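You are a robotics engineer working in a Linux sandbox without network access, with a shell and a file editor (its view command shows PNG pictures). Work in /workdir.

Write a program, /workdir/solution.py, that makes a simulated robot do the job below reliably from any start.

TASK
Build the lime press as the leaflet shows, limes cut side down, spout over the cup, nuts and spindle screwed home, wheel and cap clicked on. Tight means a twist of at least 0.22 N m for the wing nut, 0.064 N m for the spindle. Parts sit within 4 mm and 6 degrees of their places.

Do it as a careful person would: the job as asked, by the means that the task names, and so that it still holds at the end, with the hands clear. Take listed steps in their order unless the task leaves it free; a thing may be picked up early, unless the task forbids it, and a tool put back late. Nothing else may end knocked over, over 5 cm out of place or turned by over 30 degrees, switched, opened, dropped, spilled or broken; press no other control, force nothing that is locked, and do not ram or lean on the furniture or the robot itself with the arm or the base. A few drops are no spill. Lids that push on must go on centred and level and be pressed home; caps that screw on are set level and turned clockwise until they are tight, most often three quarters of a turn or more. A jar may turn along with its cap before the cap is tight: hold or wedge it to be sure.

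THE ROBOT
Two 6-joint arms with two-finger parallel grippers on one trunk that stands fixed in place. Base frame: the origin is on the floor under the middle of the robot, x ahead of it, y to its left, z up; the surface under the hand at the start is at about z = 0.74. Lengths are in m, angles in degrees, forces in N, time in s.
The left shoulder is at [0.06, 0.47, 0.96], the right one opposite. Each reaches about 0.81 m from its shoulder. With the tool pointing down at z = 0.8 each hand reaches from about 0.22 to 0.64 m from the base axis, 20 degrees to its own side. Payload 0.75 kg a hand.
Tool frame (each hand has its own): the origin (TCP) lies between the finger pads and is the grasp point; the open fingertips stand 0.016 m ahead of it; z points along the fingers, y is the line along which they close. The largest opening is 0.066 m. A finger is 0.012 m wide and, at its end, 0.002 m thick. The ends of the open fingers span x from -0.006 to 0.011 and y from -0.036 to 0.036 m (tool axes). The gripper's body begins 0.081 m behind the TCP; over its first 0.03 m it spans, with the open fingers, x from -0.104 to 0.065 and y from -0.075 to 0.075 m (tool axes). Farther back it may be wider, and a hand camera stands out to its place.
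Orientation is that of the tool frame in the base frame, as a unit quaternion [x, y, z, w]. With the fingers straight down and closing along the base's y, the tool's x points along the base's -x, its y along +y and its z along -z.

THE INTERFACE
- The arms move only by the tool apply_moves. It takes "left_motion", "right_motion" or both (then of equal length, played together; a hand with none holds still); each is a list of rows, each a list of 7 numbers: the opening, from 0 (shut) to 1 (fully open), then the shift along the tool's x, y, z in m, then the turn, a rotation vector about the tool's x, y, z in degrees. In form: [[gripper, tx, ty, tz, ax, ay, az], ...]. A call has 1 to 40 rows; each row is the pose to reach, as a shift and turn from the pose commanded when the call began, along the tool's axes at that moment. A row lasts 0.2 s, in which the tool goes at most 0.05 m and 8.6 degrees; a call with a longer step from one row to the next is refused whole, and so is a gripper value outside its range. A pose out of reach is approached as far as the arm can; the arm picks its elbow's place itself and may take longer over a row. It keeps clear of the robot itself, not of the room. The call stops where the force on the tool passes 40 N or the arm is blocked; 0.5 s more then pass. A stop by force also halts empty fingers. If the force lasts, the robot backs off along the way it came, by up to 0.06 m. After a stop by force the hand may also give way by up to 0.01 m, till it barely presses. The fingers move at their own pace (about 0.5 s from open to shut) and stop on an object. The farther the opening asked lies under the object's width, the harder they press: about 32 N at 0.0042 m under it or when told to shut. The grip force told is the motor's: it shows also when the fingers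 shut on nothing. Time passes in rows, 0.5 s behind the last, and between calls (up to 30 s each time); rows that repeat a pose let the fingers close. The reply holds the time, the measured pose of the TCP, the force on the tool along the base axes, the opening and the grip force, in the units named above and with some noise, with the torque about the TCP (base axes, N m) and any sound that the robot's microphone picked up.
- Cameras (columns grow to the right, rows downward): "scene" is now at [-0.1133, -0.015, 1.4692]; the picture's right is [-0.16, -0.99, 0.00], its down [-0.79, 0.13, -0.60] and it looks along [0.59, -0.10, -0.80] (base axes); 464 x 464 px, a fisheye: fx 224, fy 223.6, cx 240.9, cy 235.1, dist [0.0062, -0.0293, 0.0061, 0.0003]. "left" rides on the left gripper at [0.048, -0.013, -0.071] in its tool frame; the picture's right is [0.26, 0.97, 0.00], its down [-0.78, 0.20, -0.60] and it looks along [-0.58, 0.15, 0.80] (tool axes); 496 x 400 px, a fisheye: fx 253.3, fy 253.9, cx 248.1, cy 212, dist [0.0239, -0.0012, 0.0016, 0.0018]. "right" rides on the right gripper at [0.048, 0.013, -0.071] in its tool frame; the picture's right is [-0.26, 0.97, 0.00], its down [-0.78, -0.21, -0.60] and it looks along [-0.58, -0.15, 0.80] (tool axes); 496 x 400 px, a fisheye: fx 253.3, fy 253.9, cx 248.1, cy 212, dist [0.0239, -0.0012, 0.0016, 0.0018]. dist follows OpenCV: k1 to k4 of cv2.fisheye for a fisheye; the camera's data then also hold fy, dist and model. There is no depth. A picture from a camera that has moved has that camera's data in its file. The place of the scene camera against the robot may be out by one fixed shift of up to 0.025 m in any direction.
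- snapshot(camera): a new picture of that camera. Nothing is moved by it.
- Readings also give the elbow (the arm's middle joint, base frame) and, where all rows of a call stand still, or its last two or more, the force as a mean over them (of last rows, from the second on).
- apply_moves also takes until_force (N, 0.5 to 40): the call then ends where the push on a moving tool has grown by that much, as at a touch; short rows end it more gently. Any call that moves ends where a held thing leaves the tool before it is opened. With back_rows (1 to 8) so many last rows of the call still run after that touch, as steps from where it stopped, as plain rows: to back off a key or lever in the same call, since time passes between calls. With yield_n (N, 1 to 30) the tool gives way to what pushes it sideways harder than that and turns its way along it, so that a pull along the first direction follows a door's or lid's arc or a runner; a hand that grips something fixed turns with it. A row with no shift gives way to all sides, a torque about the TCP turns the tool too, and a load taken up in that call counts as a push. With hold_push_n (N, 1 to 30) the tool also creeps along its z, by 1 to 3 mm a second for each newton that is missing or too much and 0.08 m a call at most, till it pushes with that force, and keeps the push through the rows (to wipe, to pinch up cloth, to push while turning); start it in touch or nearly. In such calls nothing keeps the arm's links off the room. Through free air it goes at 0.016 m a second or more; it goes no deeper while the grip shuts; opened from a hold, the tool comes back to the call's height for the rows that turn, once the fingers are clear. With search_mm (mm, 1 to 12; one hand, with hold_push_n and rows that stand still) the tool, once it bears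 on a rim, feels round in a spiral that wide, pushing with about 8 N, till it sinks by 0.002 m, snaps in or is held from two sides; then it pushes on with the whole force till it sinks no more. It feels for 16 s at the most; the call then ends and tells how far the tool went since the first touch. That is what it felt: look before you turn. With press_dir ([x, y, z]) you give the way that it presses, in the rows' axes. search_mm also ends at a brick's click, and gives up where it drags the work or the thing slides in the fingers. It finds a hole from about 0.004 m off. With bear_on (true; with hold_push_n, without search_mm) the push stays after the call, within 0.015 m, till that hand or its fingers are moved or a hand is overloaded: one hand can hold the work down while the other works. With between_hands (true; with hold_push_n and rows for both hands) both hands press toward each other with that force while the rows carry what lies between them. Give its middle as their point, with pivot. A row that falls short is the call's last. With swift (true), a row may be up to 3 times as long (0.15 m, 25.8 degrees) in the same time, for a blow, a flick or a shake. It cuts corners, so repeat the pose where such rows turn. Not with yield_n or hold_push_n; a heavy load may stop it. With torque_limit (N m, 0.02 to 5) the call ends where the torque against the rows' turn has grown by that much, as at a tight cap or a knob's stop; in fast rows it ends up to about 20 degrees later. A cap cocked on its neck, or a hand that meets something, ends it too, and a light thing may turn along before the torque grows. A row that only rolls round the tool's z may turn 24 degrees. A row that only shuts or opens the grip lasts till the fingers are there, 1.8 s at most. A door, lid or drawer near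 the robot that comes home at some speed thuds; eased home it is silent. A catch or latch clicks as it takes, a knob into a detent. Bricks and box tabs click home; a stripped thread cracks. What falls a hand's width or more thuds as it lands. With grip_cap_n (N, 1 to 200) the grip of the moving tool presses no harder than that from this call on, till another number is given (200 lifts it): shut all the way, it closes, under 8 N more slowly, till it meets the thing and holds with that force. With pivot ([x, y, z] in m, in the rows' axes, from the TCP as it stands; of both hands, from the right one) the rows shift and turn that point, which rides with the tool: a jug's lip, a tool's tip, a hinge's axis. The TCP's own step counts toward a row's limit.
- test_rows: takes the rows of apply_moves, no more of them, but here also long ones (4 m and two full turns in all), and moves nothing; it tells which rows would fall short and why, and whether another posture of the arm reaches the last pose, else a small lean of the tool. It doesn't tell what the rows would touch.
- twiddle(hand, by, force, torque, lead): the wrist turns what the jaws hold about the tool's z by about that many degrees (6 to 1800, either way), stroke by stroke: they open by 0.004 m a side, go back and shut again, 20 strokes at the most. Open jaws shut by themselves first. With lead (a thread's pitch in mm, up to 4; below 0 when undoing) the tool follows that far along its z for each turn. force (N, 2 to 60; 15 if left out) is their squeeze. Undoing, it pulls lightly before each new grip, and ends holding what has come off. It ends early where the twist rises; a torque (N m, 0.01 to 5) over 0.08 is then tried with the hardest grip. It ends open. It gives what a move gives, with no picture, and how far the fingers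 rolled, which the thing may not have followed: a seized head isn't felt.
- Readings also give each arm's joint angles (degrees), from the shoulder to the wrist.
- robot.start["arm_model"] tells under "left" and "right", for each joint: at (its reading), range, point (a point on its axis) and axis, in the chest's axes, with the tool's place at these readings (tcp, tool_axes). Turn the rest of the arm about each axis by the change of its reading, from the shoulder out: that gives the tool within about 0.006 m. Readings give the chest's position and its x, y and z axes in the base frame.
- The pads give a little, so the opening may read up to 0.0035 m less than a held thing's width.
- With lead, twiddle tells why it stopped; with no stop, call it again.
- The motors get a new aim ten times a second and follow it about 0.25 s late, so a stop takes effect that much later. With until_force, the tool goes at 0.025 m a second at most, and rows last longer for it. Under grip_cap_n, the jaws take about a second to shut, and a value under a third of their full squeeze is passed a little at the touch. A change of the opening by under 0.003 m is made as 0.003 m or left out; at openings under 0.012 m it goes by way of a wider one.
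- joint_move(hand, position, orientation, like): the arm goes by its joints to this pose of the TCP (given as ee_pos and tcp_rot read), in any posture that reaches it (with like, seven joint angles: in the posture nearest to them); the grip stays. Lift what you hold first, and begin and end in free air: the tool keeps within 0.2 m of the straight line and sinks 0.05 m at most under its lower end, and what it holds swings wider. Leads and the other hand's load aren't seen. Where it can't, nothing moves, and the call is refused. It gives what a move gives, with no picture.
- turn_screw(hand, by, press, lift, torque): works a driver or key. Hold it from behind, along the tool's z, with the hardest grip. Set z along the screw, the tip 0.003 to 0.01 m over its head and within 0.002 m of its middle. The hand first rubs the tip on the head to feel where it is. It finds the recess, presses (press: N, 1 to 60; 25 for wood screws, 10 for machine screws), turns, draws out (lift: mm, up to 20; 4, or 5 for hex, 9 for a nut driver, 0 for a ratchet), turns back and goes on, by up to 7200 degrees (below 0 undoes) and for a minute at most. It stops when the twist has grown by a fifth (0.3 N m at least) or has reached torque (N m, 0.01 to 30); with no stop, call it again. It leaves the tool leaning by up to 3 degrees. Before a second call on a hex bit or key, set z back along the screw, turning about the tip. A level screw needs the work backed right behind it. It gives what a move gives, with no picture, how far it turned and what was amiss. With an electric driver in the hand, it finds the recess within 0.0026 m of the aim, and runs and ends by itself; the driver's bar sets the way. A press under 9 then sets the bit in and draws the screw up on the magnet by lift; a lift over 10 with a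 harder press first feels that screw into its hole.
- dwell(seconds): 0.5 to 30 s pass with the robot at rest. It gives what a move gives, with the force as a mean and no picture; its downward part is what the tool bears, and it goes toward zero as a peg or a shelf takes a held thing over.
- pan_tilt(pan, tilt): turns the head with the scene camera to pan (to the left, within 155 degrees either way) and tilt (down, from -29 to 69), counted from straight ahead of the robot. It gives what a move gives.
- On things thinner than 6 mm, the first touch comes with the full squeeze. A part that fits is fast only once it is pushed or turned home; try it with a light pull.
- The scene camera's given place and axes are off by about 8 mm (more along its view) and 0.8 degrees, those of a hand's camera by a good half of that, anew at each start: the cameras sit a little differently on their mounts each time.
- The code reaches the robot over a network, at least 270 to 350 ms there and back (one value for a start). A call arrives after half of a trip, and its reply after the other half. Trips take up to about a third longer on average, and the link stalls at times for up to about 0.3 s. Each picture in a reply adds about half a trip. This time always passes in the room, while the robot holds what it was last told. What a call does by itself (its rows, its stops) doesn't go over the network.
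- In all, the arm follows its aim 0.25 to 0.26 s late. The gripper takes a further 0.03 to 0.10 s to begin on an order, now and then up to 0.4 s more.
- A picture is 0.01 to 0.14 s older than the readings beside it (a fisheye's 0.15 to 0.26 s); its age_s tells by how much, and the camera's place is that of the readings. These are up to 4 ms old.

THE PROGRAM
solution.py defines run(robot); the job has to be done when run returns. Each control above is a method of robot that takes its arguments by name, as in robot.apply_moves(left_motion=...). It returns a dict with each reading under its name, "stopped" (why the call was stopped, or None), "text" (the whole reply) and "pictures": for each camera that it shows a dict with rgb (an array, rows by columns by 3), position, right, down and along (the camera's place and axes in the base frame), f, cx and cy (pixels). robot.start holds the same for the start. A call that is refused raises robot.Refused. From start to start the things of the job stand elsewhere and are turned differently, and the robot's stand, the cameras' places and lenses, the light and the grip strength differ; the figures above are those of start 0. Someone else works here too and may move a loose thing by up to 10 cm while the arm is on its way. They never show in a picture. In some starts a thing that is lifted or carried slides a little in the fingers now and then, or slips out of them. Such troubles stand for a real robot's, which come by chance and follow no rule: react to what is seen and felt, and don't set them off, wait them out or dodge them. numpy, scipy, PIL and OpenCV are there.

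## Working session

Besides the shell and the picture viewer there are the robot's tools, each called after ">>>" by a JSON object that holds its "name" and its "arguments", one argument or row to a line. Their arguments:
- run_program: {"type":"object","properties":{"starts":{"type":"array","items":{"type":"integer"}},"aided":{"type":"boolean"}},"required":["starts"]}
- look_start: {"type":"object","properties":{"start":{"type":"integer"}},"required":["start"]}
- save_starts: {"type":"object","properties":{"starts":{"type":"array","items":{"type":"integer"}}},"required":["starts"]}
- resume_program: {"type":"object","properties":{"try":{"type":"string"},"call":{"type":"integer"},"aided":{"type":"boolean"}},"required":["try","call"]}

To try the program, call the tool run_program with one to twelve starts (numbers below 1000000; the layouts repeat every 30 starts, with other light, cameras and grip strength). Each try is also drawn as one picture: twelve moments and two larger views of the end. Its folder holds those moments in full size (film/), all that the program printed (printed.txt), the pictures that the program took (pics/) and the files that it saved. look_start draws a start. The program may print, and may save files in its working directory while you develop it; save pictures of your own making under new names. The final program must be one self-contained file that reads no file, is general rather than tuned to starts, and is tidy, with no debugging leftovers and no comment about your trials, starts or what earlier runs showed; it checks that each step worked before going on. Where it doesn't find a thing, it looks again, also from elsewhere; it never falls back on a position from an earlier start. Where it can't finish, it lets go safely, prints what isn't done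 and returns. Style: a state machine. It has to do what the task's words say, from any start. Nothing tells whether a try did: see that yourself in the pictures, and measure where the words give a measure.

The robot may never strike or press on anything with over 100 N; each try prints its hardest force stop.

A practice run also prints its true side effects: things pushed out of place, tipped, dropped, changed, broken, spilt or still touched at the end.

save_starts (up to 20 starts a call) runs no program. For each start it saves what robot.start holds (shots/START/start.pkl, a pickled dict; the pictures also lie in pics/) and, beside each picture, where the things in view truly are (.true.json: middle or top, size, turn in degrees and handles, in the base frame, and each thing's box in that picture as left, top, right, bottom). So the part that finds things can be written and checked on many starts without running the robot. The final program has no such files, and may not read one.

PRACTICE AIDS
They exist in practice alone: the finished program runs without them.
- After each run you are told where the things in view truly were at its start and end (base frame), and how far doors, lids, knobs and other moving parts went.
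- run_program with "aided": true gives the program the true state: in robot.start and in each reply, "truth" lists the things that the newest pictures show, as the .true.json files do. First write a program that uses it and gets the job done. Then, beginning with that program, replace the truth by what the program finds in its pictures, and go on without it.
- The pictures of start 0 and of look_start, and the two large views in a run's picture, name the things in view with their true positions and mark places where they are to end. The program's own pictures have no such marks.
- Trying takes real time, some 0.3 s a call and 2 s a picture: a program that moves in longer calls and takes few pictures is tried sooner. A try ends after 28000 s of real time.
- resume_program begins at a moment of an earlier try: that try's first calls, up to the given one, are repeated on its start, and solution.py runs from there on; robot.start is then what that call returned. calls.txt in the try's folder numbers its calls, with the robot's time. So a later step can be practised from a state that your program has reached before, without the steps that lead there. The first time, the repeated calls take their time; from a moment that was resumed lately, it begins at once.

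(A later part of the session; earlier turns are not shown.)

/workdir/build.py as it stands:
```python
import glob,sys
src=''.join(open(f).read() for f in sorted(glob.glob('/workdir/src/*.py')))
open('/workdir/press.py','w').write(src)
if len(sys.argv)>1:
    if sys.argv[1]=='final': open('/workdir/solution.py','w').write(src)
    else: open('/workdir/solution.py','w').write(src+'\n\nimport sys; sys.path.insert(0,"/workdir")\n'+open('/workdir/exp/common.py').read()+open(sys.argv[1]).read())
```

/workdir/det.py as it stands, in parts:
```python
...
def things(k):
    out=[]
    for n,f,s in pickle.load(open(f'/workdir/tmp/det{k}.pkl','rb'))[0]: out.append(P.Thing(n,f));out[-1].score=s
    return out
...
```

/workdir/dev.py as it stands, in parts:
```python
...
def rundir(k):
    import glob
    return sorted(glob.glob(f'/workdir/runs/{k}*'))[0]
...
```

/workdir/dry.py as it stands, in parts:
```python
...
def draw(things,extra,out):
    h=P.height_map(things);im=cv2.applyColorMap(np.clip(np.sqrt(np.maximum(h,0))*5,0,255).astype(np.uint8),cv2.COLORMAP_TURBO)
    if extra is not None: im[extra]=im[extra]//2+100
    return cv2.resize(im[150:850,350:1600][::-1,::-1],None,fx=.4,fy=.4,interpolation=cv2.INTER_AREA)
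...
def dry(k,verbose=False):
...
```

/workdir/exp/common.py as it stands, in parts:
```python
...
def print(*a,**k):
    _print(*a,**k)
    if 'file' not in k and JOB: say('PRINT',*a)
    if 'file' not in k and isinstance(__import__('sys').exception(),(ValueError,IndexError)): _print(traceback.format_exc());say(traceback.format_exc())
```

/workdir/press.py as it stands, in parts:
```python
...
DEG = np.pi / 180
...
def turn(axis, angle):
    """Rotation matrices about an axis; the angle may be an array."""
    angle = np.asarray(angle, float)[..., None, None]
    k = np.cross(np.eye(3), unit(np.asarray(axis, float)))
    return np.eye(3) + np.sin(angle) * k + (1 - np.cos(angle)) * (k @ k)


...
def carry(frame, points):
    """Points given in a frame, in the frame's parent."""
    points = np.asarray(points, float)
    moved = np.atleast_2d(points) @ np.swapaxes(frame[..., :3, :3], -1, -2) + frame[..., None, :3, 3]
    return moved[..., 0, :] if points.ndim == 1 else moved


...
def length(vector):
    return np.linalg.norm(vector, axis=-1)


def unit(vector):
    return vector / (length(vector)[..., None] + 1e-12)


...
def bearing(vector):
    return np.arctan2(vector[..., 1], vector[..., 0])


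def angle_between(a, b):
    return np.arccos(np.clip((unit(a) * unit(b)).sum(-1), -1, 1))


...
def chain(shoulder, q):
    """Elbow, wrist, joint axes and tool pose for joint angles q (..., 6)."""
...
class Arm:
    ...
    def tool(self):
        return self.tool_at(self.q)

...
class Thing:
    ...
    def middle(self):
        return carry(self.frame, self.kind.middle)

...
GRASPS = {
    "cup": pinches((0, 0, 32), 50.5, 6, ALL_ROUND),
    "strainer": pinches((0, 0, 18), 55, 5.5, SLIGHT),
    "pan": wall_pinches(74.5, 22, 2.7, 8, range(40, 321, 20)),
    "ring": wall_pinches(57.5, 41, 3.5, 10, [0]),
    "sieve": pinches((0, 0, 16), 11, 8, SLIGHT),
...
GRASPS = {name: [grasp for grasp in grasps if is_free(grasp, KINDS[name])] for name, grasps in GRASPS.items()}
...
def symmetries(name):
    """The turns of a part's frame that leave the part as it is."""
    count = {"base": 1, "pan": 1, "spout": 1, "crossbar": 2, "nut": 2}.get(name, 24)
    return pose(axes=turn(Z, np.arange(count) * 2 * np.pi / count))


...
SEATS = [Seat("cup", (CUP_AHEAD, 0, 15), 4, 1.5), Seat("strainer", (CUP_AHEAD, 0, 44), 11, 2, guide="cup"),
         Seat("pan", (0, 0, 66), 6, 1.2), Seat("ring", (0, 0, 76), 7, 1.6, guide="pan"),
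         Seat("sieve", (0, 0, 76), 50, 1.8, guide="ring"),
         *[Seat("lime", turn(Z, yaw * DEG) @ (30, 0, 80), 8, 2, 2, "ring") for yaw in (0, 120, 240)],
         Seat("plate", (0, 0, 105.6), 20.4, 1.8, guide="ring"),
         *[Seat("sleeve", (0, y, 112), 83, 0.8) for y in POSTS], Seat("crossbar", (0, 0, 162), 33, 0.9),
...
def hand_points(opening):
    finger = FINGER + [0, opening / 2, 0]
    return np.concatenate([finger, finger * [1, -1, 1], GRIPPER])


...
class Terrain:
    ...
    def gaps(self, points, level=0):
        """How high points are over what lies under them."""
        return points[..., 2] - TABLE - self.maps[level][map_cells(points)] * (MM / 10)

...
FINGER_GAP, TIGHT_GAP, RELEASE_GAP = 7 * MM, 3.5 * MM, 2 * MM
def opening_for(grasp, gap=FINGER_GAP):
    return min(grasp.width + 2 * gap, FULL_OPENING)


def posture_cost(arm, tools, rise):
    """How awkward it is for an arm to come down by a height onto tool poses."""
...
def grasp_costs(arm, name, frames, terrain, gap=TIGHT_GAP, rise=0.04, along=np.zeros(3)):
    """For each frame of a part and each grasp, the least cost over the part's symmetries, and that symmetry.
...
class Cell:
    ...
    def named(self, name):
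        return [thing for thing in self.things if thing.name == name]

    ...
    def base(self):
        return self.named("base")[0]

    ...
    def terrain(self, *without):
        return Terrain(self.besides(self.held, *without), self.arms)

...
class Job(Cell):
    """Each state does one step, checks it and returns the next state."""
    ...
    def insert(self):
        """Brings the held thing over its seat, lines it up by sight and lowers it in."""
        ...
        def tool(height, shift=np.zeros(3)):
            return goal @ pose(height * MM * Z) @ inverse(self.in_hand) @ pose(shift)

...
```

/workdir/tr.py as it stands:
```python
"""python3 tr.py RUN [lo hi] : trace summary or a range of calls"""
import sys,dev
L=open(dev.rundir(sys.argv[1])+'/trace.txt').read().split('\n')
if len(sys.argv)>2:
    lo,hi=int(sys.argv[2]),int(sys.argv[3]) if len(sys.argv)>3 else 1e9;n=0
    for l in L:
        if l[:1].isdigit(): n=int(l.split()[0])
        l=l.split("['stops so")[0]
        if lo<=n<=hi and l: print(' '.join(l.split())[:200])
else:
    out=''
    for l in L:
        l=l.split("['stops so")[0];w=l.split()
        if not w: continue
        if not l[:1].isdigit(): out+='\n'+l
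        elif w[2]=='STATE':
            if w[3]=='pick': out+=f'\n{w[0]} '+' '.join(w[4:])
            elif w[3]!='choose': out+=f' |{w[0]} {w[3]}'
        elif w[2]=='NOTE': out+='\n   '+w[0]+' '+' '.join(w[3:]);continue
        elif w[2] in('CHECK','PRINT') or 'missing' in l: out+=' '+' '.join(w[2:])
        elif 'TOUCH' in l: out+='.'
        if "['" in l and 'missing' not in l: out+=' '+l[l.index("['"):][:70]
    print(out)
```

```bash
cd /workdir && python3 tr.py 036 561 580 | cut -c1-170; cat exp/common.py | head -120
```

```text
561 1319s/1014 l 4 [316.2 -12.8 780.9] err [-0.4 0.4 1.2] [-0.2 0. -0.2] F [ 0.5 0. -3.9] op18.5
561 1319s/1014 STATE insert left washer seat w21 lean0
562 1325s/1020 l 24 [531.5 279.2 979.3] err [-0. 3. 1.8] [ 0. 0.2 -0.3] F [13.2 -5.4 1.4] op18.5
563 1325s/1022 fit HELD washer [563] 0.45 [-0.6 0.4 1.8] [-0.5 -2. 0. ] 0.1s
563 1325s/1022 fit base [563] 0.35 [2.4 0.7 0.6] [ 0.2 -0.1 -0.7] 0.1s
564 1329s/1025 l 7 [517.9 253.6 961.1] err [-0.7 -0.5 -0.5] [ 0. -0.1 -0.1] F [ 0.8 -0.8 2.7] op18.5
565 1329s/1026 fit HELD washer [565] 0.43 [0.3 0.1 0.2] [-0.1 0.8 -0. ] 0.1s
565 1329s/1026 fit base [563, 565] 0.37 [-0.3 -0. -0.1] [-0. -0. 0.1] 0.1s
566 1331s/1028 l 3 [518.4 253.5 956.2] err [-1.1 0.9 1.1] [-0.2 0.2 -0.1] F [12. -5.6 1.1] op18.5
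567 1333s/1029 l 2 [518.4 253.5 953.2] err [ 0.3 -0.1 0.6] [ 0.1 -0.2 0.1] F [ 8.5 -4.5 -1.5] op18.5
568 1335s/1032 l 4 TOUCH [518.4 253.5 944.7] err [-0.8 -0. -5.7] [ 0.1 -0.4 0.1] F [ 3.5 -0.2 13.4] op18.5
569 1335s/1034 fit HELD washer [569] 0.33 [ 0.5 0.2 -0.3] [-0.2 -0.4 0. ] 0.1s
570 1337s/1036 l 2 [518.9 253.3 959.2] err [ 0.8 -1.3 -0.8] [ 0.2 0.1 -0. ] F [-9.6 5.2 -3. ] op18.5
571 1337s/1037 fit HELD washer [571] 0.36 [ 0.6 0.1 -0.4] [-0.2 -0.7 0. ] 0.1s
571 1337s/1037 fit base [563, 571] 0.40 [-0.1 -0.1 -0. ] [-0. -0. 0.1] 0.1s
572 1340s/1039 l 3 [519.1 253.1 955.6] err [-1.1 -0.6 -1.9] [ 0.1 -0.4 -0.1] F [ 2. -1.8 3.1] op18.5
573 1341s/1041 l 3 [519.1 253.1 952.6] err [ 0. -0.1 -0.4] [ 0. -0.2 -0.1] F [ 2.1 -2.6 3. ] op18.5
574 1344s/1043 l 5 TOUCH [519.1 253.1 944.1] err [-0.1 0.1 -5.8] [ 0.1 -0.6 0.2] F [-4.2 1. 9.4] op18.5
575 1344s/1045 fit HELD washer [575] 0.38 [ 0.5 0.2 -0.1] [ -0.5 -12.2 0. ] 0.1s
576 1346s/1048 l 3 [521.7 252.1 958.3] err [ 0.8 -0.3 -0.1] [-0.1 0.2 0.3] F [-13.5 5.8 -3.8] op18.5
577 1346s/1049 fit HELD washer [577] 0.39 [ 0.1 -0.1 0.1] [ 1.3 -6.8 0.4] 0.1s
577 1346s/1049 fit base [563, 577] 0.37 [-0.1 -0. -0.1] [-0. 0. 0.1] 0.1s
577 1346s/1049 PRINT insert: the left arm can't reach
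577 1346s/1049 STATE recover left washer seat w21 lean0
578 1348s/1051 l 4 [510.6 256.9 988.5] err [-1.4 0.4 -1. ] [ 0. -0.5 -0.1] F [11.9 -4.4 0.5] op18.5
578 1348s/1052 STATE put_down left washer stage w21 lean0
578 1348s/1052 PRINT put_down: the left arm has no free way
578 1348s/1052 STATE recover left washer stage w21 lean0
579 1351s/1055 l 4 [ 499.9 262.3 1019.1] err [-0.8 0.2 0.9] [-0.1 0.4 -0.1] F [ 4.9 -3.2 -2.6] op18.5
579 1351s/1055 STATE put_down left washer stage w21 lean0
580 1355s/1060 l 15 [441.2 350.7 779.6] err [0.3 1.7 1.1] [-0. 0.3 -0.2] F [ 1.2 -0.9 2.8] op18.5
# ---- practice harness
import dev,time,pickle,os,json,traceback
np.set_printoptions(precision=1,suppress=True,linewidth=200)
T0=time.time();TR=open('trace.txt','w');JOB=None;FITS=open('fits.pkl','wb')
def say(*a):
    r=JOB.robot;print(f'{r.n} {max(x.reply["clock"] for x in JOB.arms):.0f}s/{time.time()-T0:.0f}',*a,file=TR,flush=True)
def sounds(arm):
    return [l for l in arm.reply['text'].split('\n') if l and not l.startswith(('left','right','clock','chest','head','stops so'))]
_look=Arm.look
def look(arm):
    v=_look(arm);v.n=JOB.robot.n;return v
Arm.look=look
_refit=refit
def refit(thing,views,others,*spread,**kw):
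    f0=thing.frame;t0=time.process_time();s=_refit(thing,views,others,*spread,**kw);T=views[-1].tool
    d=carry(thing.frame,thing.kind.middle)-carry(f0,thing.kind.middle);r=rotation_vector(thing.frame[:3,:3]@f0[:3,:3].T)
    held=thing is JOB.held
    say('   fit','HELD' if held else '',thing.name,[v.n for v in views],f'{s:.2f}',T[:3,:3].T@d*1e3,T[:3,:3].T@r/DEG,f'{time.process_time()-t0:.1f}s')
    pickle.dump(dict(name=thing.name,held=held,views=[(v.n,v.frame,v.tool,v.opening,v.arm.side,v.arm.mount) for v in views],start=f0,frame=thing.frame,score=s,spread=spread,others=[(o.name,o.frame) for o in others if o is not thing]),FITS);FITS.flush()
    return s
_follow=Arm.follow
def follow(arm,path,rest=1,free=True,**kw):
    st=_follow(arm,path,rest,free,**kw);g=arm.tool_at(np.asarray(path)[-1]);e=inverse(g)@arm.tool
    say('  ',arm.side[0],len(path),'' if free else 'TOUCH',g[:3,3]*1e3,'err',e[:3,3]*1e3,rotation_vector(e[:3,:3])/DEG,'F',arm.force,f'op{arm.opening*1e3:.1f}',st or '',sounds(arm) or '')
    return st
Arm.follow=follow
_open=Arm.set_opening
def set_opening(arm,w,*a,**kw):
    t=arm.tool;_open(arm,w,*a,**kw);say('  ',arm.side[0],f'open {w*1e3:.1f} -> {arm.opening*1e3:.1f} sq{arm.squeeze:.0f} moved',(inverse(t)@arm.tool)[:3,3]*1e3,sounds(arm) or '')
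Arm.set_opening=set_opening
_roll=Arm.roll
def roll(arm,angle,step,advance=0.,**kw):
    q=arm.motor[5];st=_roll(arm,angle,step,advance,**kw);m=np.array(arm.reply[arm.side+'_moment'])
    say(f'   roll {angle/DEG:.0f}@{step/DEG:.0f} q6 {q/DEG:.0f}->{arm.motor[5]/DEG:.0f} z{(arm.tool[2,3]-TABLE)*1e3:.1f} Mz{m[2]:.2f} Fz{arm.force[2]:.1f} op{arm.opening*1e3:.1f}',(st or '')[:70],sounds(arm)[1 if st else 0:] or '');return st
Arm.roll=roll
def dump(job,state):
    class Pk(pickle.Pickler):
        def persistent_id(s,o):
            if o is job.robot: return 'robot'
            if isinstance(o,Seat): return ('seat',SEATS.index(o))
            if isinstance(o,Grasp): return next(('grasp',k,g.index(o)) for k,g in GRASPS.items() if o in g)
            if isinstance(o,(Arm,Thing,Transfer,Grasp,View,Lost,Failed)): return None
        def reducer_override(s,o):
            if isinstance(o,type) and o.__name__ in ('Arm','Thing','Transfer','Grasp','View'): return (dev.klass,(o.__name__,))
            return NotImplemented
    d={k:v for k,v in job.__dict__.items() if k not in('views','trouble') and not callable(v)}
    Pk(open(f'ck_{job.robot.n}.pkl','wb')).dump((state.__name__ if state else None,d))
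def restore(job,f):
    dev.CLASSES.update(Arm=Arm,Thing=Thing,Transfer=Transfer,Grasp=Grasp,View=View)
    class Un(pickle.Unpickler):
        def persistent_load(s,p): return job.robot if p=='robot' else SEATS[p[1]] if p[0]=='seat' else GRASPS[p[1]][p[2]]
    name,d=Un(open(f,'rb')).load();job.__dict__.update(d)
    for a in job.arms:
        a.snapped=False
        if a.learnt_lag.ndim==2: a.learnt_lag=np.zeros(6);a.adrift=True
        if 'clock' in job.robot.start: a.take_reading(job.robot.start)
    return getattr(job,name) if name else None
def begin(robot):
    global JOB
    cfg=json.load(open('/workdir/tmp/cfg.json'));robot=dev.Log(robot)
    if cfg.get('resume'):
        d=dev.rundir(cfg['resume'][0]);n=cfg['resume'][1]
        s0=pickle.load(open('/workdir/shots/0/start.pkl','rb'))
        now=robot.start;robot.start=s0;JOB=Job(robot);robot.start=now;robot.n=n
        state=restore(JOB,f'{d}/ck_{n}.pkl');JOB.troubles=0;JOB.__dict__.update(cfg.get('set',{}))
        return JOB,getattr(JOB,cfg['state']) if 'state' in cfg else state,cfg
    JOB=Job(robot);return JOB,JOB.survey,cfg
def drive(job,state,stop=lambda job,state:False):
    while state and not stop(job,state):
        t=job.transfer;t0=time.process_time()
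        say('STATE',state.__name__,*((t.arm.side,t.thing.name,'seat' if t.seat else 'stage',t.grasp and f'w{t.grasp.width*1e3:.0f} lean{angle_between(t.grasp.tool[:3,2],-Z)/DEG:.0f}') if t and state.__name__ not in('choose','drag','locate','search') else ()))
        try: name=state.__name__;state=job.step(state)
        except Exception: print(traceback.format_exc());say(traceback.format_exc());return None
        if name in('locate',): say([(t.name,round(t.score,2)) for t in job.things if t.score<.33],'missing',job.missing())
        if name=='centre': say('CENTRE',*[f'{t.name}{t.seat.offset(t,job.base)}' for t in job.things if t.name in NUDGES])
        if name=='check' and state.__name__=='choose':
            off=inverse(t.seat.on(job.base)@t.end_turn)@t.thing.frame;say('CHECK',t.thing.name,off[:3,3]*1e3,rotation_vector(off[:3,:3])/DEG,bool(t.thing.seat))
        dump(job,state)
    return state
_print=print
def print(*a,**k):
    _print(*a,**k)
    if 'file' not in k and JOB: say('PRINT',*a)
    if 'file' not in k and isinstance(__import__('sys').exception(),(ValueError,IndexError)): _print(traceback.format_exc());say(traceback.format_exc())
```

```bash
cd /workdir && cat dry.py | head -70; cat mock.py | head -60; cat src/70_cell.py
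```

```text
"""kinematic dry run of the planners"""
import off,det,press as P,numpy as np,sys,time,pickle,cv2
from press import *
def draw(things,extra,out):
    h=P.height_map(things);im=cv2.applyColorMap(np.clip(np.sqrt(np.maximum(h,0))*5,0,255).astype(np.uint8),cv2.COLORMAP_TURBO)
    if extra is not None: im[extra]=im[extra]//2+100
    return cv2.resize(im[150:850,350:1600][::-1,::-1],None,fx=.4,fy=.4,interpolation=cv2.INTER_AREA)
import os
ONLY=os.environ.get('ONLY','').split()
def dry(k,verbose=False):
    arms,_=off.calibrated(off.survey_run(k));things=det.things(k);edge=pickle.load(open(f'tmp/det{k}.pkl','rb'))[1]
    base=things[0];ys=np.concatenate([t.points[:,1] for t in things]);area=np.array([[edge,min(ys)],[0.76,max(ys)+.17]])
    t0=time.time();frames=plan_drag(base,things,arms,area);cover=swept_cells(frames);c,holds=rod_holds(frames,arms,Terrain([t for t in things if t.name in FIXTURES],arms))
    line=f'{k}: base {base.frame[:2,3].round(2)} {bearing(base.frame[:3,0])/DEG:.0f} -> {frames[-1][:2,3].round(2)} {bearing(frames[-1][:3,0])/DEG:.0f} hold {c:.1f} awk {base_awkwardness(frames[-1],arms[0]):.1f} {time.time()-t0:.0f}s |'
    im=[off.label(draw(things,cover,None),k)]
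    Q={a.side:a.solve(pose((0.3,0.4*a.sign,1.03),pointing_down())) for a in arms}
    def do(th,seat,keep=None):
        settle(th,things);others=[t for t in things if t is not th];terr=Terrain(others,arms);taken=terr.maps[0]>0
        if keep is not None: taken=taken|keep
        tr=plan_transfer(th,seat,base,arms,terr,staging_frames(th,arms,taken,area),Counter(),keep is None)
        if tr.seat: tr.goal=tr.seat.on(base)@tr.end_turn
        a=tr.arm;t1=th.frame@tr.start_turn@tr.grasp.tool;t2=shifted(tr.goal,Z*(tr.seat.release*MM if tr.seat else 0))@tr.grasp.tool;hp=hand_points(opening_for(tr.grasp,TIGHT_GAP))
        q1=a.solve(shifted(t1,Z*.04));pickle.dump((Q[a.side],q1,[(t.name,t.frame) for t in things]),open(f'tmp/route{k}.pkl','wb'));r1=route(a,Q[a.side],q1,Terrain(things,arms),hp)
        q2=a.solve(shifted(t2,Z*(.03+((tr.seat.entry-tr.seat.release)*MM if tr.seat else 0))))
        r2=route(a,q1,q2,terr,np.concatenate([hp,carry(inverse(tr.grasp.tool),th.kind.points[::4])]));Q[a.side]=q2
        rm=[terr.room(a,a.solve(t)[None],hand_points(opening_for(tr.grasp,g)))[0] for t,g in((t1,TIGHT_GAP),(t2,RELEASE_GAP))]
        th.frame=tr.seat.on(base) if tr.seat else tr.goal;th.seat=tr.seat
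        ln=[angle_between(t[:3,2],-Z)/DEG for t in(t1,t2)]
        if verbose: print(th.name,a.side,'seat' if tr.seat else th.frame[:3,3],'lean',np.round(ln),'room',rm,'q',np.round(a.solve(t1)/DEG),np.round(a.solve(t2)/DEG),len(r1),len(r2),'top',a.tool_at(r2)[:,2,3].max().round(2))
        return f' {th.name}{a.side[0].upper()}'+(f'{max(ln):.0f}' if max(ln)>25 else '')+(f'!{min(rm)}' if min(rm)<4 else '')
    n=0
    try:
        for th in things:
            if th.name not in (*FIXTURES,'base') and cover[map_cells(th.points)].any(): line+=do(th,next(s for s in SEATS if s.name==th.name),cover);n+=1
        base.frame=frames[-1];Q.update({a.side:a.solve(parking(a)) for a in arms});line+=' ||';im.append(draw(things,None,None))
        for seat in SEATS:
            if ONLY and seat.name not in ONLY:
                c=[t for t in things if t.name==seat.name and not t.seat]
                if c: c[0].seat=seat;c[0].frame=seat.on(base)
                continue
            c=[t for t in things if t.name==seat.name and not t.seat]
            if not c: line+=f' NO-{seat.name}';continue
            th=min(c,key=lambda t:length(t.middle-arms[0].shoulder))
            for _ in range(4):
                s=do(th,seat);n+=1
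                if verbose or not th.seat or '!' in s or s[-1].isdigit(): line+=s
                if th.seat: break
    except Failed as e:
        line+=f' FAILED {th.name} {e}'
        terr=Terrain([t for t in things if t is not th],arms);st=staging_frames(th,arms,terr.maps[0]>0,area)
        line+=f' [at {th.frame[:3,3].round(3)} axis {th.frame[:3,2].round(2)} y {th.frame[:3,1].round(2)} pick {[grasp_costs(a,th.name,th.frame[None],terr)[0].min().round(1) for a in arms]} staging {len(st)} {[grasp_costs(a,th.name,st,terr)[0].min(initial=99).round(1) for a in arms]}]'.replace('np.float64','')
        im.append(draw(things,None,None))
    print(line,n,f'{time.time()-t0:.0f}s',flush=True)
    cv2.imwrite(f'tmp/dry{k}.png',np.hstack(im))
if __name__=='__main__':
    ks=eval(sys.argv[1])
    for k in ks:
        try: dry(k,len(ks)==1)
        except Failed as e: print(k,'FAILED',e)
"""python3 mock.py : runs solution.py (harness build) from the checkpoint in tmp/cfg.json on a kinematic mock; fits always succeed"""
import os,sys,json,pickle,numpy as np,time
sys.path.insert(0,'/workdir');os.makedirs('/workdir/runs/mock',exist_ok=True);os.chdir('/workdir/runs/mock')
import solution as S,dev
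from scipy.spatial.transform import Rotation as Rot
class Refused(Exception): pass
class Mock:
    Refused=Refused
    def __init__(s):
        s.s0=pickle.load(open('/workdir/shots/0/start.pkl','rb'));s.start={'pictures':{}};s.clock=0;s.aim={};s.op={};s.rolled=0
    def reply(s,stopped=None):
        r=dict(clock=s.clock,stopped=stopped,text='',pictures={})
        for a in S.JOB.arms:
            h=a.side;q=s.aim.setdefault(h,a.aim.copy());m=q+a.lag(q,a.heading)*1.0;e,_,_,t=S.chain(a.shoulder,m)
            r.update({h+'_joint angles':np.insert(m*a.reading_signs/S.DEG,2,0),h+'_ee_pos':t[:3,3],h+'_tcp_rot':Rot.from_matrix(t[:3,:3]).as_quat(),h+'_elbow':e,h+'_opening':s.op.setdefault(h,a.opening),h+'_grip_force':0,h+'_contact_force':[0,0,0],h+'_moment':[0,0,0]})
        return r
    def apply_moves(s,**kw):
        stop=None;s.clock+=.85
        for a in S.JOB.arms:
            rows=kw.get(a.side+'_motion')
            if not rows: continue
            json.dumps(kw);assert 1<=len(rows)<=40;rows=np.array(rows);assert np.isfinite(rows).all()
            q=s.aim.setdefault(a.side,a.aim.copy());T=a.tool_at(q)@S.pose(rows[:,1:4],Rot.from_rotvec(rows[:,4:],degrees=True).as_matrix())
            d=S.inverse(np.array([a.tool_at(q),*T[:-1]]))@T;pure=not rows[:,[1,2,4,5]].any()
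            if S.length(d[:,:3,3]).max()>.05 or S.length(S.rotation_vector(d[:,:3,:3])).max()>(24 if pure else 8.6)*S.DEG: raise Refused('step')
            n=a.solve(T[-1]);n[5]=q[5]+rows[-1,6]*S.DEG if pure else n[5];assert np.isfinite(n).all() and abs(n[5])<181*S.DEG,n
            s.aim[a.side]=n;s.clock+=.2*len(rows);t=S.JOB.transfer
            w=.0076 if not t or not t.grasp else t.grasp.width
            s.op[a.side]=rows[-1,0]*.066 if rows[-1,0]>0 else w-.0005
            if 'torque_limit' in kw:
                s.rolled+=rows[-1,6]
                if s.rolled>700: stop='torque';s.rolled=690 if s.rolled<2000 and rows[-1,6]>40 else 0
        r=s.reply(stop)
        if S.JOB.transfer and S.JOB.transfer.thing.name=='wheel' and S.JOB.transfer.seat and S.JOB.arms[0].tool[2,3]<.955 and S.JOB.held and S.JOB.tries[S.JOB.transfer.seat]: r['heard']='snap'
        return r
    def joint_move(s,hand,position,orientation,like):
        a=S.JOB.arms[hand=='right'];s.aim[hand]=np.delete(like,2)*S.DEG*a.reading_signs;return s.reply()
    def snapshot(s,camera): s.clock+=.3;return {'pictures':{camera:s.s0['pictures'][camera]}}
S.fit_pose=lambda shape,frame,*a,**k:(frame.copy(),.5);S.judge=S.explore=lambda t,*a:.5-S.length(t.middle-S.JOB.base.middle)
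def aim(pan,v):
    if not hasattr(aim,"n"): aim.n=1;pan.frame=pan.frame@S.pose(axes=S.turn(S.Z,-.5))
S.aim_spout=aim
if __name__=='__main__': S.run(Mock())


# ---------------------------------------------------------------- the work cell: moving and looking

SIGHT = unit(np.array([-0.3, 0, 0.95]))
SEEN = 0.2


def refit(thing, views, others, *spreads, upright=False):
    """Fits a thing anew to close views and gives the score. Of several spreads, a wider one has to fit clearly
    better; the first may take a thing to stand upright. A round thing keeps its turn about its axis."""
    near = [other for other in others if other is not thing
            and length(other.middle - thing.middle) < 0.08 + thing.kind.radius + other.kind.radius]
    starts = [thing.frame] * len(spreads)
    if thing.name == "lime":
        spreads = [spread * [1, 1, 1, 0.02, 0.02, 0.02] for spread in spreads]
    if upright and angle_between(thing.frame[:3, 2], Z) < 20 * DEG:
        starts[0] = pose(thing.middle, swung(thing.frame[:3, :3], Z)) @ pose(-thing.kind.middle)
    fits = [fit_pose(thing.kind, start, views, spread, near) for start, spread in zip(starts, spreads)]
    frame, score = fits[np.argmax([score - 0.025 * index for index, (_, score) in enumerate(fits)])]
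    if len(symmetries(thing.name)) > 2:
        frame[:3, :3] = swung(thing.frame[:3, :3], frame[:3, 2])
    thing.frame = frame
    return score


def settle(thing, others):
    """Levels a thing that seems a little tilted, and raises it if it seems sunk into what it lies on."""
    ups = (np.array(thing.kind.rests)[:, 2] @ symmetries(thing.name)[:, :3, :3]).reshape(-1, 3) @ thing.frame[:3, :3].T
    up = ups[ups[:, 2].argmax()]
    if angle_between(up, Z) < 15 * DEG:
        thing.frame = pose(thing.middle, swing(up, Z) @ thing.frame[:3, :3]) @ pose(-thing.kind.middle)
    thing.frame = shifted(thing.frame, np.clip(support_under(thing, others) - thing.points[:, 2].min(), 0, 0.008) * Z)


class Cell:
    """The arms and what is known of the things on the table."""

    def __init__(self, robot):
        self.robot = robot
        self.arms = [Arm(robot, "left"), Arm(robot, "right")]
        self.things, self.area = [], WORK_AREA.copy()
        self.held, self.in_hand, self.gripped = None, None, None

    def named(self, name):
        return [thing for thing in self.things if thing.name == name]

    @property
    def base(self):
        return self.named("base")[0]

    def besides(self, *things):
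        return [thing for thing in self.things if thing not in things]

    def terrain(self, *without):
        return Terrain(self.besides(self.held, *without), self.arms)

    def move(self, arm, path, **options):
        """Follows postures through free air; a stop or an emptied hand is trouble."""
        width = arm.opening
        stopped = arm.follow(path, **options)
        if self.held and arm.grip == 0:
            self.held.frame = arm.tool @ self.in_hand
            if arm.opening < max(width - 6 * MM, 0.8 * MM):
                dropped, self.held = self.held, None
                dropped.kind.reckon_with_falls()
                raise Lost(dropped, "has slipped out of the fingers")
        if stopped:
            raise Failed(f"the {arm.side} arm was stopped: {stopped}")

    def go(self, arm, tool, step=0.015, rest=2, level_first=False):
        self.move(arm, arm.line(arm.tool, tool, step, level_first), rest=rest)
        miss = (arm.tool - tool)[:3, 3]
        if arm.force[2] > 1.6 * BEARING and miss[2] > 2 * MM or rest and length(miss) > 13 * MM:
            raise Failed(f"the {arm.side} hand has met something")

    def ease(self, arm, tool, heights, within, step=0.002):
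        """Comes down through heights (mm) over a pose in small steps, each of which corrects the one before."""
        for height in heights:
            self.go(arm, shifted(tool, height * MM * Z), step, rest=1)
        for _ in range(4):
            if length((arm.tool - tool)[:2, 3]) < within or arm.force[2] > BEARING:
                break
            self.go(arm, shifted(tool, heights[-1] * MM * Z), step, rest=1)

    def touch(self, arm, tool, step=0.002, rest=2):
        """Moves toward a pose that something may be in the way of."""
        self.move(arm, arm.line(arm.intended, tool, step), rest=rest, free=False)

    def bear_down(self, arm, most, force=BEARING, step=2.5 * MM):
        """Lowers the hand in steps until it presses with a force, has sunk so far, or something has snapped on."""
        top = arm.tool
        for depth in np.arange(step, most + force / STIFFNESS, step):
            if arm.force[2] > force or arm.snapped or (top - arm.tool)[2, 3] > most:
                break
            self.touch(arm, shifted(top, -depth * Z), step / 2, rest=1)

    def lift(self, arm, least, step=0.01, rest=0):
        """Draws the hand up until it and its load are above whatever lies under them."""
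        gap = self.terrain().gaps(carry(arm.tool, self.load(arm)), 1).min()
        low, rise = arm.tool[2, 3], np.clip(0.008 - gap, least, 0.11)
        heights = np.linspace(low, low + rise, int(rise / step) + 2)[1:]
        self.move(arm, [raised(arm, arm.q, height) for height in heights], rest=rest)

    def load(self, arm):
        """Points of the hand and of what it holds, in the tool frame."""
        points = hand_points(arm.opening)
        if self.held and arm.grip == 0:
            surface = self.held.kind.points
            points = np.concatenate([points, carry(self.in_hand, surface[::len(surface) // 300 + 1])])
        return points

    @staticmethod
    def regain_aim(arm):
        """Makes the aim of an arm that was stopped known again, a little higher up."""
        if arm.adrift:
            arm.jump(raised(arm, arm.q, arm.tool[2, 3] + 0.008))

    def travel(self, arm, tool, alone=True):
        """Takes an arm to a tool pose over everything in the way, the other arm being parked first."""
        if alone:
            self.park(self.arms[arm is self.arms[0]])
        self.regain_aim(arm)
        self.move(arm, route(arm, arm.q, arm.solve(tool), self.terrain(), self.load(arm)), rest=3)

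    def park(self, arm):
        if length(arm.tool[:3, 3] - parking(arm)[:3, 3]) > 0.03:
            self.travel(arm, parking(arm), alone=False)

    def beside(self, arm, tool, rise, aloft=0):
        """A pose above a tool pose and to one side, for a second angle of view, with a free way across; where the
        arm can, it is higher by so much again."""
        sides = np.array([(0, 0.03, 0), (0, -0.03, 0), (0.025, 0, 0), (-0.025, 0, 0), (0, 0, 0)]) @ tool[:3, :3].T
        terrain, points, options = self.terrain(), np.concatenate([self.load(arm), hand_points(0)]), []
        for side, extra in itertools.product(sides * [1, 1, 0], (0, 0.02, 0.045, 0.08)):
            tools = shifted(tool, np.outer((1, 0.5, 0), side) + (rise + extra) * Z)
            q, cost = posture_cost(arm, tools, 0)
            if np.isfinite(cost).all():
                cramped = 40 / (terrain.room(arm, q, points).min() + 1.001)
                options.append((cost[0] + cramped + 100 * abs(extra - aloft) + 130 * (0.03 - length(side)), tools[0]))
        return min(options, key=lambda option: option[0], default=(0, tool))[1]

    def look_at(self, point, distance, count=2, avoid=()):
        """Pictures of a point, from directions that differ from each other and from those to avoid."""
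        axes = pointing_down(np.arange(0, 360, 20)[:, None] * DEG, np.array([-20, -5, 10, 25, 40]) * DEG)
        axes, terrain, options = axes.reshape(-1, 3, 3), self.terrain(), []
        hand = hand_points(FULL_OPENING) + 8 * MM * Z
        for arm, farther in itertools.product(self.arms, (0, 0.05, 0.1)):
            tools = pose(point - axes @ (SIGHT * (distance + farther) + arm.mount[:3, 3]), axes)
            q, cost = posture_cost(arm, tools, 0)
            able = np.flatnonzero(np.isfinite(cost))
            for index in able[terrain.room(arm, q[able], hand) == MARGINS[-1]]:
                line = point + np.linspace(0.015, distance + farther, 60)[:, None] * -(axes[index] @ SIGHT)
                options.append((cost[index] + 30 * farther + 4 * (terrain.gaps(line).min() < 0), arm, tools[index]))
        views, rays = [], list(avoid)
        while options and len(views) < count:
            _, arm, tool = min(options, key=lambda option: option[0] + sum(
                8 * max(1 - angle_between(option[2][:3, :3] @ SIGHT, ray) / (40 * DEG), 0) for ray in rays))
            options = [option for option in options if option[1] is arm]
            arm.grip = 1.0
            self.travel(arm, tool)
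            views.append(arm.look())
            rays.append(tool[:3, :3] @ SIGHT)
        return views

    def inspect(self, thing):
        """Finds from near by how a thing lies that is about at its known place, and gives the fit's score."""
        views = self.look_at(thing.middle, 0.13 + thing.kind.radius)
        if views:
            thing.score = judge(thing, views, self.things)
        if views and thing.score < SURE and thing.kind.small:
            thing.score = explore(thing, views, self.things)
        return thing.score

    def sight_spout(self, pan):
        """Finds from some way off how the pan lies and where its spout points."""
        views = self.look_at(carry(pan.frame, np.array([0.085, 0, 0.026])), 0.2)
        if refit(pan, views, self.things, freedom(4, 1.5, 0.5, 3), freedom(8, 6, 5, 3), upright=True) > SEEN:
            aim_spout(pan, views)
        if refit(pan, views, self.things, freedom(1.5, 1, 0.5, 3)) < SEEN:
            raise Lost(pan)
        return views

    def track_press(self, views, spread):
        """Fits the base anew and takes what is built on it along; a held part may hide too much of it for that."""
        base, built = self.base, [thing for thing in self.things if thing.seat]
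        before = base.frame
        if refit(base, views, self.besides(self.held), spread) < SEEN:
            base.frame = before
            if not self.held and not built:
                raise Lost(base)
        for thing in built:
            thing.frame = base.frame @ inverse(before) @ thing.frame

    def look_past_held(self, arm):
        """A picture, by which it is fitted how the held thing lies in the hand."""
        thing, view = self.held, arm.look()
        thing.frame = view.tool @ self.gripped
        axes, lever = view.tool[:3, :3], thing.middle - carry(view.tool, np.array([PAD_MIDDLE, 0, 10]) * MM)
        about_pads = np.block([[axes, np.cross(axes.T, lever).T], [0 * axes, axes]]) * np.repeat([MM, DEG], 3)
        spreads = about_pads * (2.5, 1.2, 1.5, 2, 3, 2.5), about_pads * (7, 2, 7, 6, 20, 8)
        thing.score = refit(thing, [view], [], *spreads)
        if thing.score > SEEN:
            self.in_hand = inverse(view.tool) @ thing.frame
            slide = self.in_hand @ inverse(self.gripped)
            if length(slide[:3, 3]) > 3.5 * MM or length(rotation_vector(slide[:3, :3])) > 5 * DEG:
                self.gripped = self.in_hand
        thing.frame = view.tool @ self.in_hand
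        view.load = [Thing(thing.name, thing.frame)]
        return view


def parking(arm):
    return pose((0.3, 0.4 * arm.sign, 1.03), pointing_down())


def move_both(arms, paths):
    """Takes both arms along tool poses together."""
    rows = {}
    for arm, tools in zip(arms, paths):
        aims = arm.aims_for(arm.solve(np.array([*tools, tools[-1], tools[-1]])))
        rows[f"{arm.side}_motion"] = arm.rows(arm.tool_at(arm.aim), arm.tool_at(np.array(aims)))
        arm.aim = aims[-1]
    reply = arms[0].robot.apply_moves(**rows)
    for arm in arms:
        arm.take_reading(reply)
        if reply["stopped"]:
            arm.lose_aim()
    return reply["stopped"]
```

```bash
cd /workdir && cp -r src tmp/src_036 && python3 build.py >/dev/null; cat > ck.py <<'E'
"""load a checkpoint into a robot-less Job:  from ck import *; job=load('036',1074)"""
import pickle,dev,press as P,numpy as np,glob
from press import *
np.set_printoptions(precision=3,suppress=True,linewidth=200)
class R:
    Refused=Exception
    start=pickle.load(open('/workdir/shots/0/start.pkl','rb'))
def load(run,n):
    job=Job(R());dev.CLASSES.update(Arm=Arm,Thing=Thing,Transfer=Transfer,Grasp=Grasp,View=View)
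    class Un(pickle.Unpickler):
        def persistent_load(s,p): return job.robot if p=='robot' else SEATS[p[1]] if p[0]=='seat' else GRASPS[p[1]][p[2]]
    name,d=Un(open(f'{dev.rundir(run)}/ck_{n}.pkl','rb')).load();job.__dict__.update(d);job.state=name
    return job
def cks(run): return sorted(int(f.split('_')[-1][:-4]) for f in glob.glob(f'{dev.rundir(run)}/ck_*.pkl'))
E
cat > tmp/t1.py <<'E'
import sys;sys.path.insert(0,'/workdir')
from ck import *
import dry
for n in (cks('036')[1],1070):
    job=load('036',n);cap=job.named('cap')[0];print(n,job.state,cap.middle,cap.frame[:3,2],job.base.frame[:3,3],bearing(job.base.frame[:3,0])/DEG)
    terr=job.terrain(cap)
    for arm in job.arms:
        c,t=grasp_costs(arm,'cap',cap.frame[None],terr);print(arm.side,c.round(1))
        tools=cap.frame@symmetries('cap')[:,None]@np.array([g.tool for g in GRASPS['cap']])
        q,cost=posture_cost(arm,tools,0.04);print('  posture',cost.min(0).round(1))
    cv2.imwrite(f'/workdir/tmp/c{n}.png',dry.draw(job.things,None,None))
print([round(angle_between(g.tool[:3,2],-Z)/DEG) for g in GRASPS['cap']])
cv2.imwrite('/workdir/tmp/a.png',cv2.resize(np.hstack([cv2.imread(f'/workdir/tmp/c{n}.png') for n in (cks('036')[1],1070)]),None,fx=1.3,fy=1.3))
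E
python3 tmp/t1.py
```

```text
42 choose [0.594 0.042 0.749] [-0.024 -0.009  1.   ] [0.49  0.101 0.74 ] -179.96077982501987
left [[inf inf inf inf inf inf inf inf inf inf inf inf inf inf inf inf inf inf inf inf inf]]
  posture [inf inf inf 2.9 2.5 2.3 1.8 5.  5.2 3.3 3.2 7.4 7.6 inf inf inf inf inf inf inf inf]
right [[inf inf inf inf inf inf inf inf inf inf inf inf inf inf inf inf inf inf inf inf inf]]
  posture [inf inf inf inf inf inf inf inf inf inf inf inf inf inf inf inf inf inf inf inf inf]
1070 check [0.594 0.042 0.749] [-0.024 -0.009  1.   ] [0.463 0.177 0.739] 145.38022711416983
left [[inf inf inf inf inf inf inf inf inf inf inf inf inf inf inf inf inf inf inf inf inf]]
  posture [inf inf inf 2.9 2.5 2.3 1.8 5.  5.2 3.3 3.2 7.4 7.6 inf inf inf inf inf inf inf inf]
right [[inf inf inf inf inf inf inf inf inf inf inf inf inf inf inf inf inf inf inf inf inf]]
  posture [inf inf inf inf inf inf inf inf inf inf inf inf inf inf inf inf inf inf inf inf inf]
[0, 15, 15, 30, 30, 40, 40, 60, 60, 50, 50, 70, 70, 90, 90, 110, 110, 130, 130, 140, 140]
```

View /workdir/tmp/a.png

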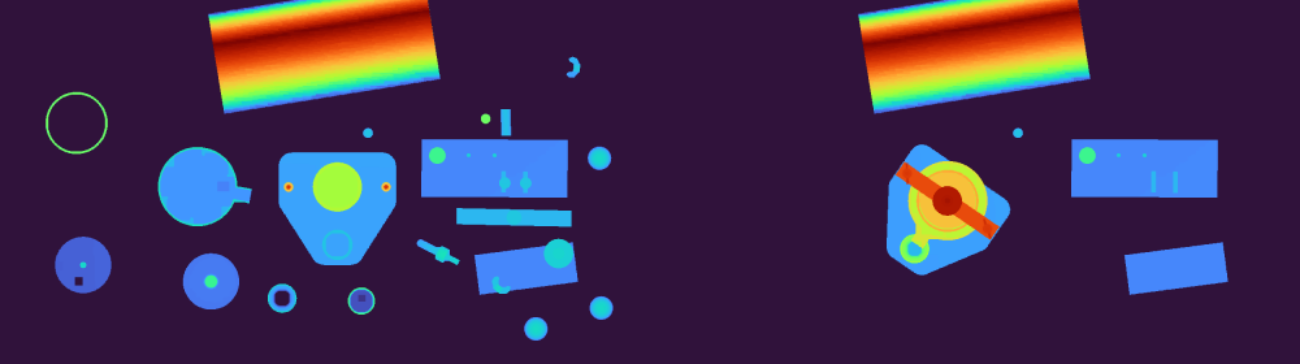

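```bash
cd /workdir && cat > tmp/t2.py <<'E'
import sys;sys.path.insert(0,'/workdir')
from ck import *
import det
for run,k in (('030',3),('031',17),('032',25),('033',16),('034',20),('035',28),('036',29)):
    job=load(run,cks(run)[1]);A=det.things(k)
    pa=[];pb=[]
    for t in job.things:
        c=[a for a in A if a.name==t.name]
        if len(c)==1: pa.append(c[0].middle[:2]);pb.append(t.middle[:2])
    pa=np.array(pa);pb=np.array(pb);a=pa-pa.mean(0);b=pb-pb.mean(0)
    ang=np.arctan2((a[:,0]*b[:,1]-a[:,1]*b[:,0]).sum(),(a*b).sum());R=turn(Z,ang)[:2,:2]
    print(run,k,'shift',(pb.mean(0)-pa.mean(0)).round(3),'turn',round(ang/DEG,2),'res',length(a@R.T-b).round(3), 'edge',job.area[0,0].round(3),round(pickle.load(open(f'/workdir/tmp/det{k}.pkl','rb'))[1],3))
E
python3 tmp/t2.py; sed -n 1,40p det.py | cut -c1-200
```

```text
030 3 shift [0.    0.001] turn 0.03 res [0.    0.005 0.001 0.001 0.002 0.001 0.    0.001 0.001 0.001 0.001 0.    0.    0.001] edge 0.213 0.214
031 17 shift [-0. -0.] turn -0.02 res [0.    0.    0.001 0.001 0.001 0.    0.    0.001 0.    0.    0.    0.    0.   ] edge 0.214 0.214
032 25 shift [-0.001 -0.   ] turn 0.0 res [0.    0.001 0.002 0.001 0.001 0.    0.001 0.001 0.    0.    0.001 0.001 0.   ] edge 0.21 0.21
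033 16 shift [ 0.001 -0.001] turn 0.14 res [0.001 0.002 0.003 0.001 0.002 0.001 0.001 0.001 0.001 0.002 0.001 0.001 0.002 0.002] edge 0.211 0.21
034 20 shift [ 0.003 -0.052] turn 3.47 res [0.047 0.036 0.051 0.663 0.047 0.044 0.058 0.06  0.054 0.065 0.06  0.056 0.069 0.059] edge 0.306 0.308
035 28 shift [-0.001 -0.   ] turn -0.07 res [0.    0.002 0.    0.    0.    0.    0.    0.    0.    0.001 0.    0.    0.001 0.001] edge 0.213 0.213
036 29 shift [0.    0.001] turn 0.04 res [0.    0.001 0.    0.001 0.001 0.    0.    0.002 0.    0.    0.    0.001 0.    0.001] edge 0.213 0.213
import off,press as P,numpy as np,sys,time,pickle
NAMES={'screw press base':'base','juice cup':'cup','pip strainer':'strainer','juice pan':'pan','slotted press ring':'ring','brass sieve':'sieve','lime half':'lime','press plate':'plate','brass sleeve'
def truth(k): return sorted([(NAMES.get(t['name'],t['name']),np.array(t['centre']),t) for t in off.things(k)],key=lambda x:x[0]!='base')
ALL=[n for n in P.KINDS for _ in range(P.COUNTS.get(n,1))]
def mid(t): return P.carry(t.frame,(t.kind.corners.min(0)+t.kind.corners.max(0))/2)
def things(k):
    out=[]
    for n,f,s in pickle.load(open(f'/workdir/tmp/det{k}.pkl','rb'))[0]: out.append(P.Thing(n,f));out[-1].score=s
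    return out
if __name__=='__main__':
  for k in eval(sys.argv[1]):
    a,V=off.calibrated(off.survey_run(k));T=truth(k);t0=time.time();area=P.WORK_AREA.copy();area[0,0]=P.table_edge(V)-0.03
    known=P.find(ALL,V,[],area)
    T=[(nn,c+mid(known[0])-T[0][1],t) for nn,c,t in T]
    miss=[(nn,round(min([P.length(c-mid(th))*1e3 for th in known if th.name==nn]+[999]))) for nn,c,_ in T]
    print(k,f'{time.time()-t0:.0f}s','wrong',[m for m in miss if m[1]>12],'missing',[n for n in set(ALL) if ALL.count(n)>sum(t.name==n for t in known)],'weak',[(t.name,round(t.score,2)) for t in known
    pickle.dump(([(t.name,t.frame,t.score) for t in known],area[0,0]+0.03),open(f'tmp/det{k}.pkl','wb'))
```

```bash
cd /workdir && time python3 dry.py "[29]" | cut -c1-220 | tail -8
```

```text
nut right [ 0.642 -0.375  0.748] lean [35. 35.] room [np.int64(18), np.int64(18)] q [ 14.  58.  58. -26.  33.  42.] [ -1.  51.  73.  44.  46. -90.] 29 19 top 0.86
nut right [ 0.312 -0.009  0.74 ] lean [40. 50.] room [np.int64(18), np.int64(18)] q [ 21.  48.  84. -60.  35.  98.] [43. 54. 77. 57. 66. 55.] 25 30 top 0.91
nut left seat lean [0. 0.] room [np.int64(18), np.int64(4)] q [-62.  53.  64.   0.  63.  73.] [-47.  30.  69.   0.  82.  83.] 36 16 top 0.98
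spindle right [ 0.41  -0.111  0.75 ] lean [5. 5.] room [np.int64(18), np.int64(18)] q [ 51.  44.  82.  -1.  59. -10.] [49. 44. 82.  6. 55. 76.] 25 20 top 0.82
spindle left seat lean [45. 40.] room [np.int64(18), np.int64(18)] q [-70.  54.  75.  65.  30.  87.] [-35.   6. 108.  -8.  26.  11.] 26 36 top 1.01
wheel right [ 0.292 -0.009  0.74 ] lean [0. 0.] room [np.int64(18), np.int64(18)] q [ 26.  22. 124.   0.  34.   5.] [63. 48. 73.  0. 59.  3.] 15 19 top 0.84
wheel left seat lean [0. 0.] room [np.int64(18), np.int64(18)] q [-64.  51.  67.   0.  62.  -4.] [-36.  29.  65.   0.  85.   4.] 20 21 top 1.03
29: base [0.49 0.1 ] -180 -> [0.46 0.18] 140 hold 1.8 awk 2.2 4s | panL || cupL strainerL panL ringL sieveL limeR limeL25!2 limeR limeL25 limeR limeL25!2 plateL sleeveR sleeveL sleeveR50 sleeveL crossbarR crossbarL washe
real	1m1.560s
user	1m1.525s
sys	0m0.441s
```

```bash
cd /workdir && cat > tmp/t1.py <<'E'
import sys;sys.path.insert(0,'/workdir')
from ck import *
import time
job=load('036',63);print('planned',job.way[-1][:3,3],bearing(job.way[-1][:3,0])/DEG) if job.way is not None else 0
for n in (63,80,1070):
    job=load('036',n);cap=job.named('cap')[0];print(n,job.state,job.base.frame[:3,3],bearing(job.base.frame[:3,0])/DEG)
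    t0=time.time();terr=job.terrain(cap);print('terrain',time.time()-t0);arm=job.arms[0]
    t0=time.time();print(grasp_costs(arm,'cap',cap.frame[None],terr)[0].round(1),time.time()-t0)
    for g in GRASPS['cap']:
        tools=cap.frame@symmetries('cap')@g.tool
        q,cost=posture_cost(arm,tools,0.04);ok=np.isfinite(cost)&(tools[:,2,2]<-.45)
        if not ok.any(): continue
        q=q[ok];elbow,wrist,_,tl=chain(arm.shoulder,q)
        along, across = np.array(list(itertools.product(np.linspace(0, 0.6, 8), (-0.025, 0, 0.025)))).T[..., None]
        sideways = unit(np.cross(elbow - wrist, Z))
        forearm = wrist[:, None] + along * (elbow - wrist)[:, None] + across * sideways[:, None] - 0.05 * Z
        placed=carry(tl,hand_points(opening_for(g,TIGHT_GAP)))
        print('  lean',round(angle_between(g.tool[:3,2],-Z)/DEG),'fore',(terr.gaps(forearm,-1).min(1)*1e3).round(),(terr.gaps(forearm,2).min(1)*1e3).round(),'hand',(terr.gaps(placed,0).min(1)*1e3).round())
E
python3 tmp/t1.py
```

```text
planned [0.46 0.18 0.74] 140.039220175071
63 drag [0.49  0.101 0.74 ] -179.96077982501987
terrain 0.06349635124206543
[[inf inf inf inf inf inf inf inf inf inf inf inf inf inf inf inf inf inf inf inf inf]] 0.0228116512298584
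  lean 30 fore [-30.  67.  66.] [-30.  73.  72.] hand [ -24. -123.  -26.]
  lean 30 fore [-29.  56.  70.  70.] [-29.  77.  76.  76.] hand [ -24.  -24. -110.  -25.]
  lean 40 fore [-56. -52. -51.  45.  44.] [37. 31. 46. 45. 44.] hand [ -23. -148.  -49. -145. -127.]
  lean 40 fore [-44. -49. -48.  49.  48.] [39. 34. 56. 55. 48.] hand [ -16.  -35.  -40. -141. -115.]
  lean 60 fore [-103. -134.  -13.] [ 50. -51.  46.] hand [ -53. -212. -109.]
  lean 60 fore [  51.  -98. -128.   -8.] [ 51.  56. -45.  52.] hand [-156.  -48.  -75. -162.]
  lean 50 fore [ -76. -103.   18.   17.   17.] [-76. -88.  18.  17.  77.] hand [ -40. -180. -152. -151.  -90.]
  lean 50 fore [ 22. -72. -83.  23.  22.] [ 82. -72. -83.  23.  22.] hand [-132.  -31.  -79. -152.  -63.]
80 pick [0.463 0.176 0.739] 145.01261053243925
terrain 0.04882192611694336
[[inf inf inf inf 3.4 5.1 2.6 inf inf inf 4.  inf inf inf inf inf inf inf inf inf inf]] 0.024019718170166016
  lean 30 fore [ 77.  55. -32.] [ 85.  92. -32.] hand [-19. -20.   3.]
  lean 30 fore [ 79.  80.  56. -32.] [87. 88. 88. 51.] hand [2. 2. 2. 2.]
  lean 40 fore [ 38.  47.  46. -51. -54.] [68. 59. 46. 65. 29.] hand [  2. -48. -47. -48.   3.]
  lean 40 fore [ 61.  51.  50.  35. -51.] [71. 63. 63. 62. 32.] hand [2. 2. 2. 2. 2.]
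  lean 60 fore [-117.  -10. -136.] [-102.  -10.  -53.] hand [ -39.  -99. -125.]
  lean 60 fore [-104. -112.   -4. -130.] [ -21.  -97.   -4. -114.] hand [ -5.  -2. -24. -37.]
  lean 50 fore [-76.  21. -88. -90. -82.] [ 7. 21. 19. -7.  1.] hand [-12. -73. -86. -99. -15.]
  lean 50 fore [-78. -72.  25. -84. -86.] [17. 51. 25. 24.  7.] hand [  2.   1.   1. -67. -73.]
1070 check [0.463 0.177 0.739] 145.38022711416983
terrain 0.0379641056060791
[[inf inf inf inf inf inf inf inf inf inf inf inf inf inf inf inf inf inf inf inf inf]] 0.021141529083251953
  lean 30 fore [-71. -69. -64.] [-62. -59. -33.] hand [-157. -102. -102.]
  lean 30 fore [-70. -67. -68. -63.] [-60. -59. -58. -41.] hand [2. 2. 2. 2.]
  lean 40 fore [-87. -95. -96. -96. -72.] [-77. -84. -95. -83. -65.] hand [ -69. -195. -195. -188. -159.]
  lean 40 fore [-84. -92. -91. -92. -62.] [-74. -80. -91. -80. -62.] hand [-12. -80. -80. -80. -24.]
  lean 60 fore [-126. -174. -146.] [-124. -164. -141.] hand [-118. -253. -223.]
  lean 60 fore [-112. -120. -160. -141.] [ -90.  -97. -159. -117.] hand [ -94. -100. -166. -134.]
  lean 50 fore [-107. -134. -136. -101.  -92.] [ -72. -120. -120.  -89.  -80.] hand [ -94. -224. -218. -194.  -56.]
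  lean 50 fore [ -88. -103. -129. -131.  -96.] [ -64.  -91. -114. -115.  -84.] hand [ -37.  -53. -132. -125.  -93.]
```

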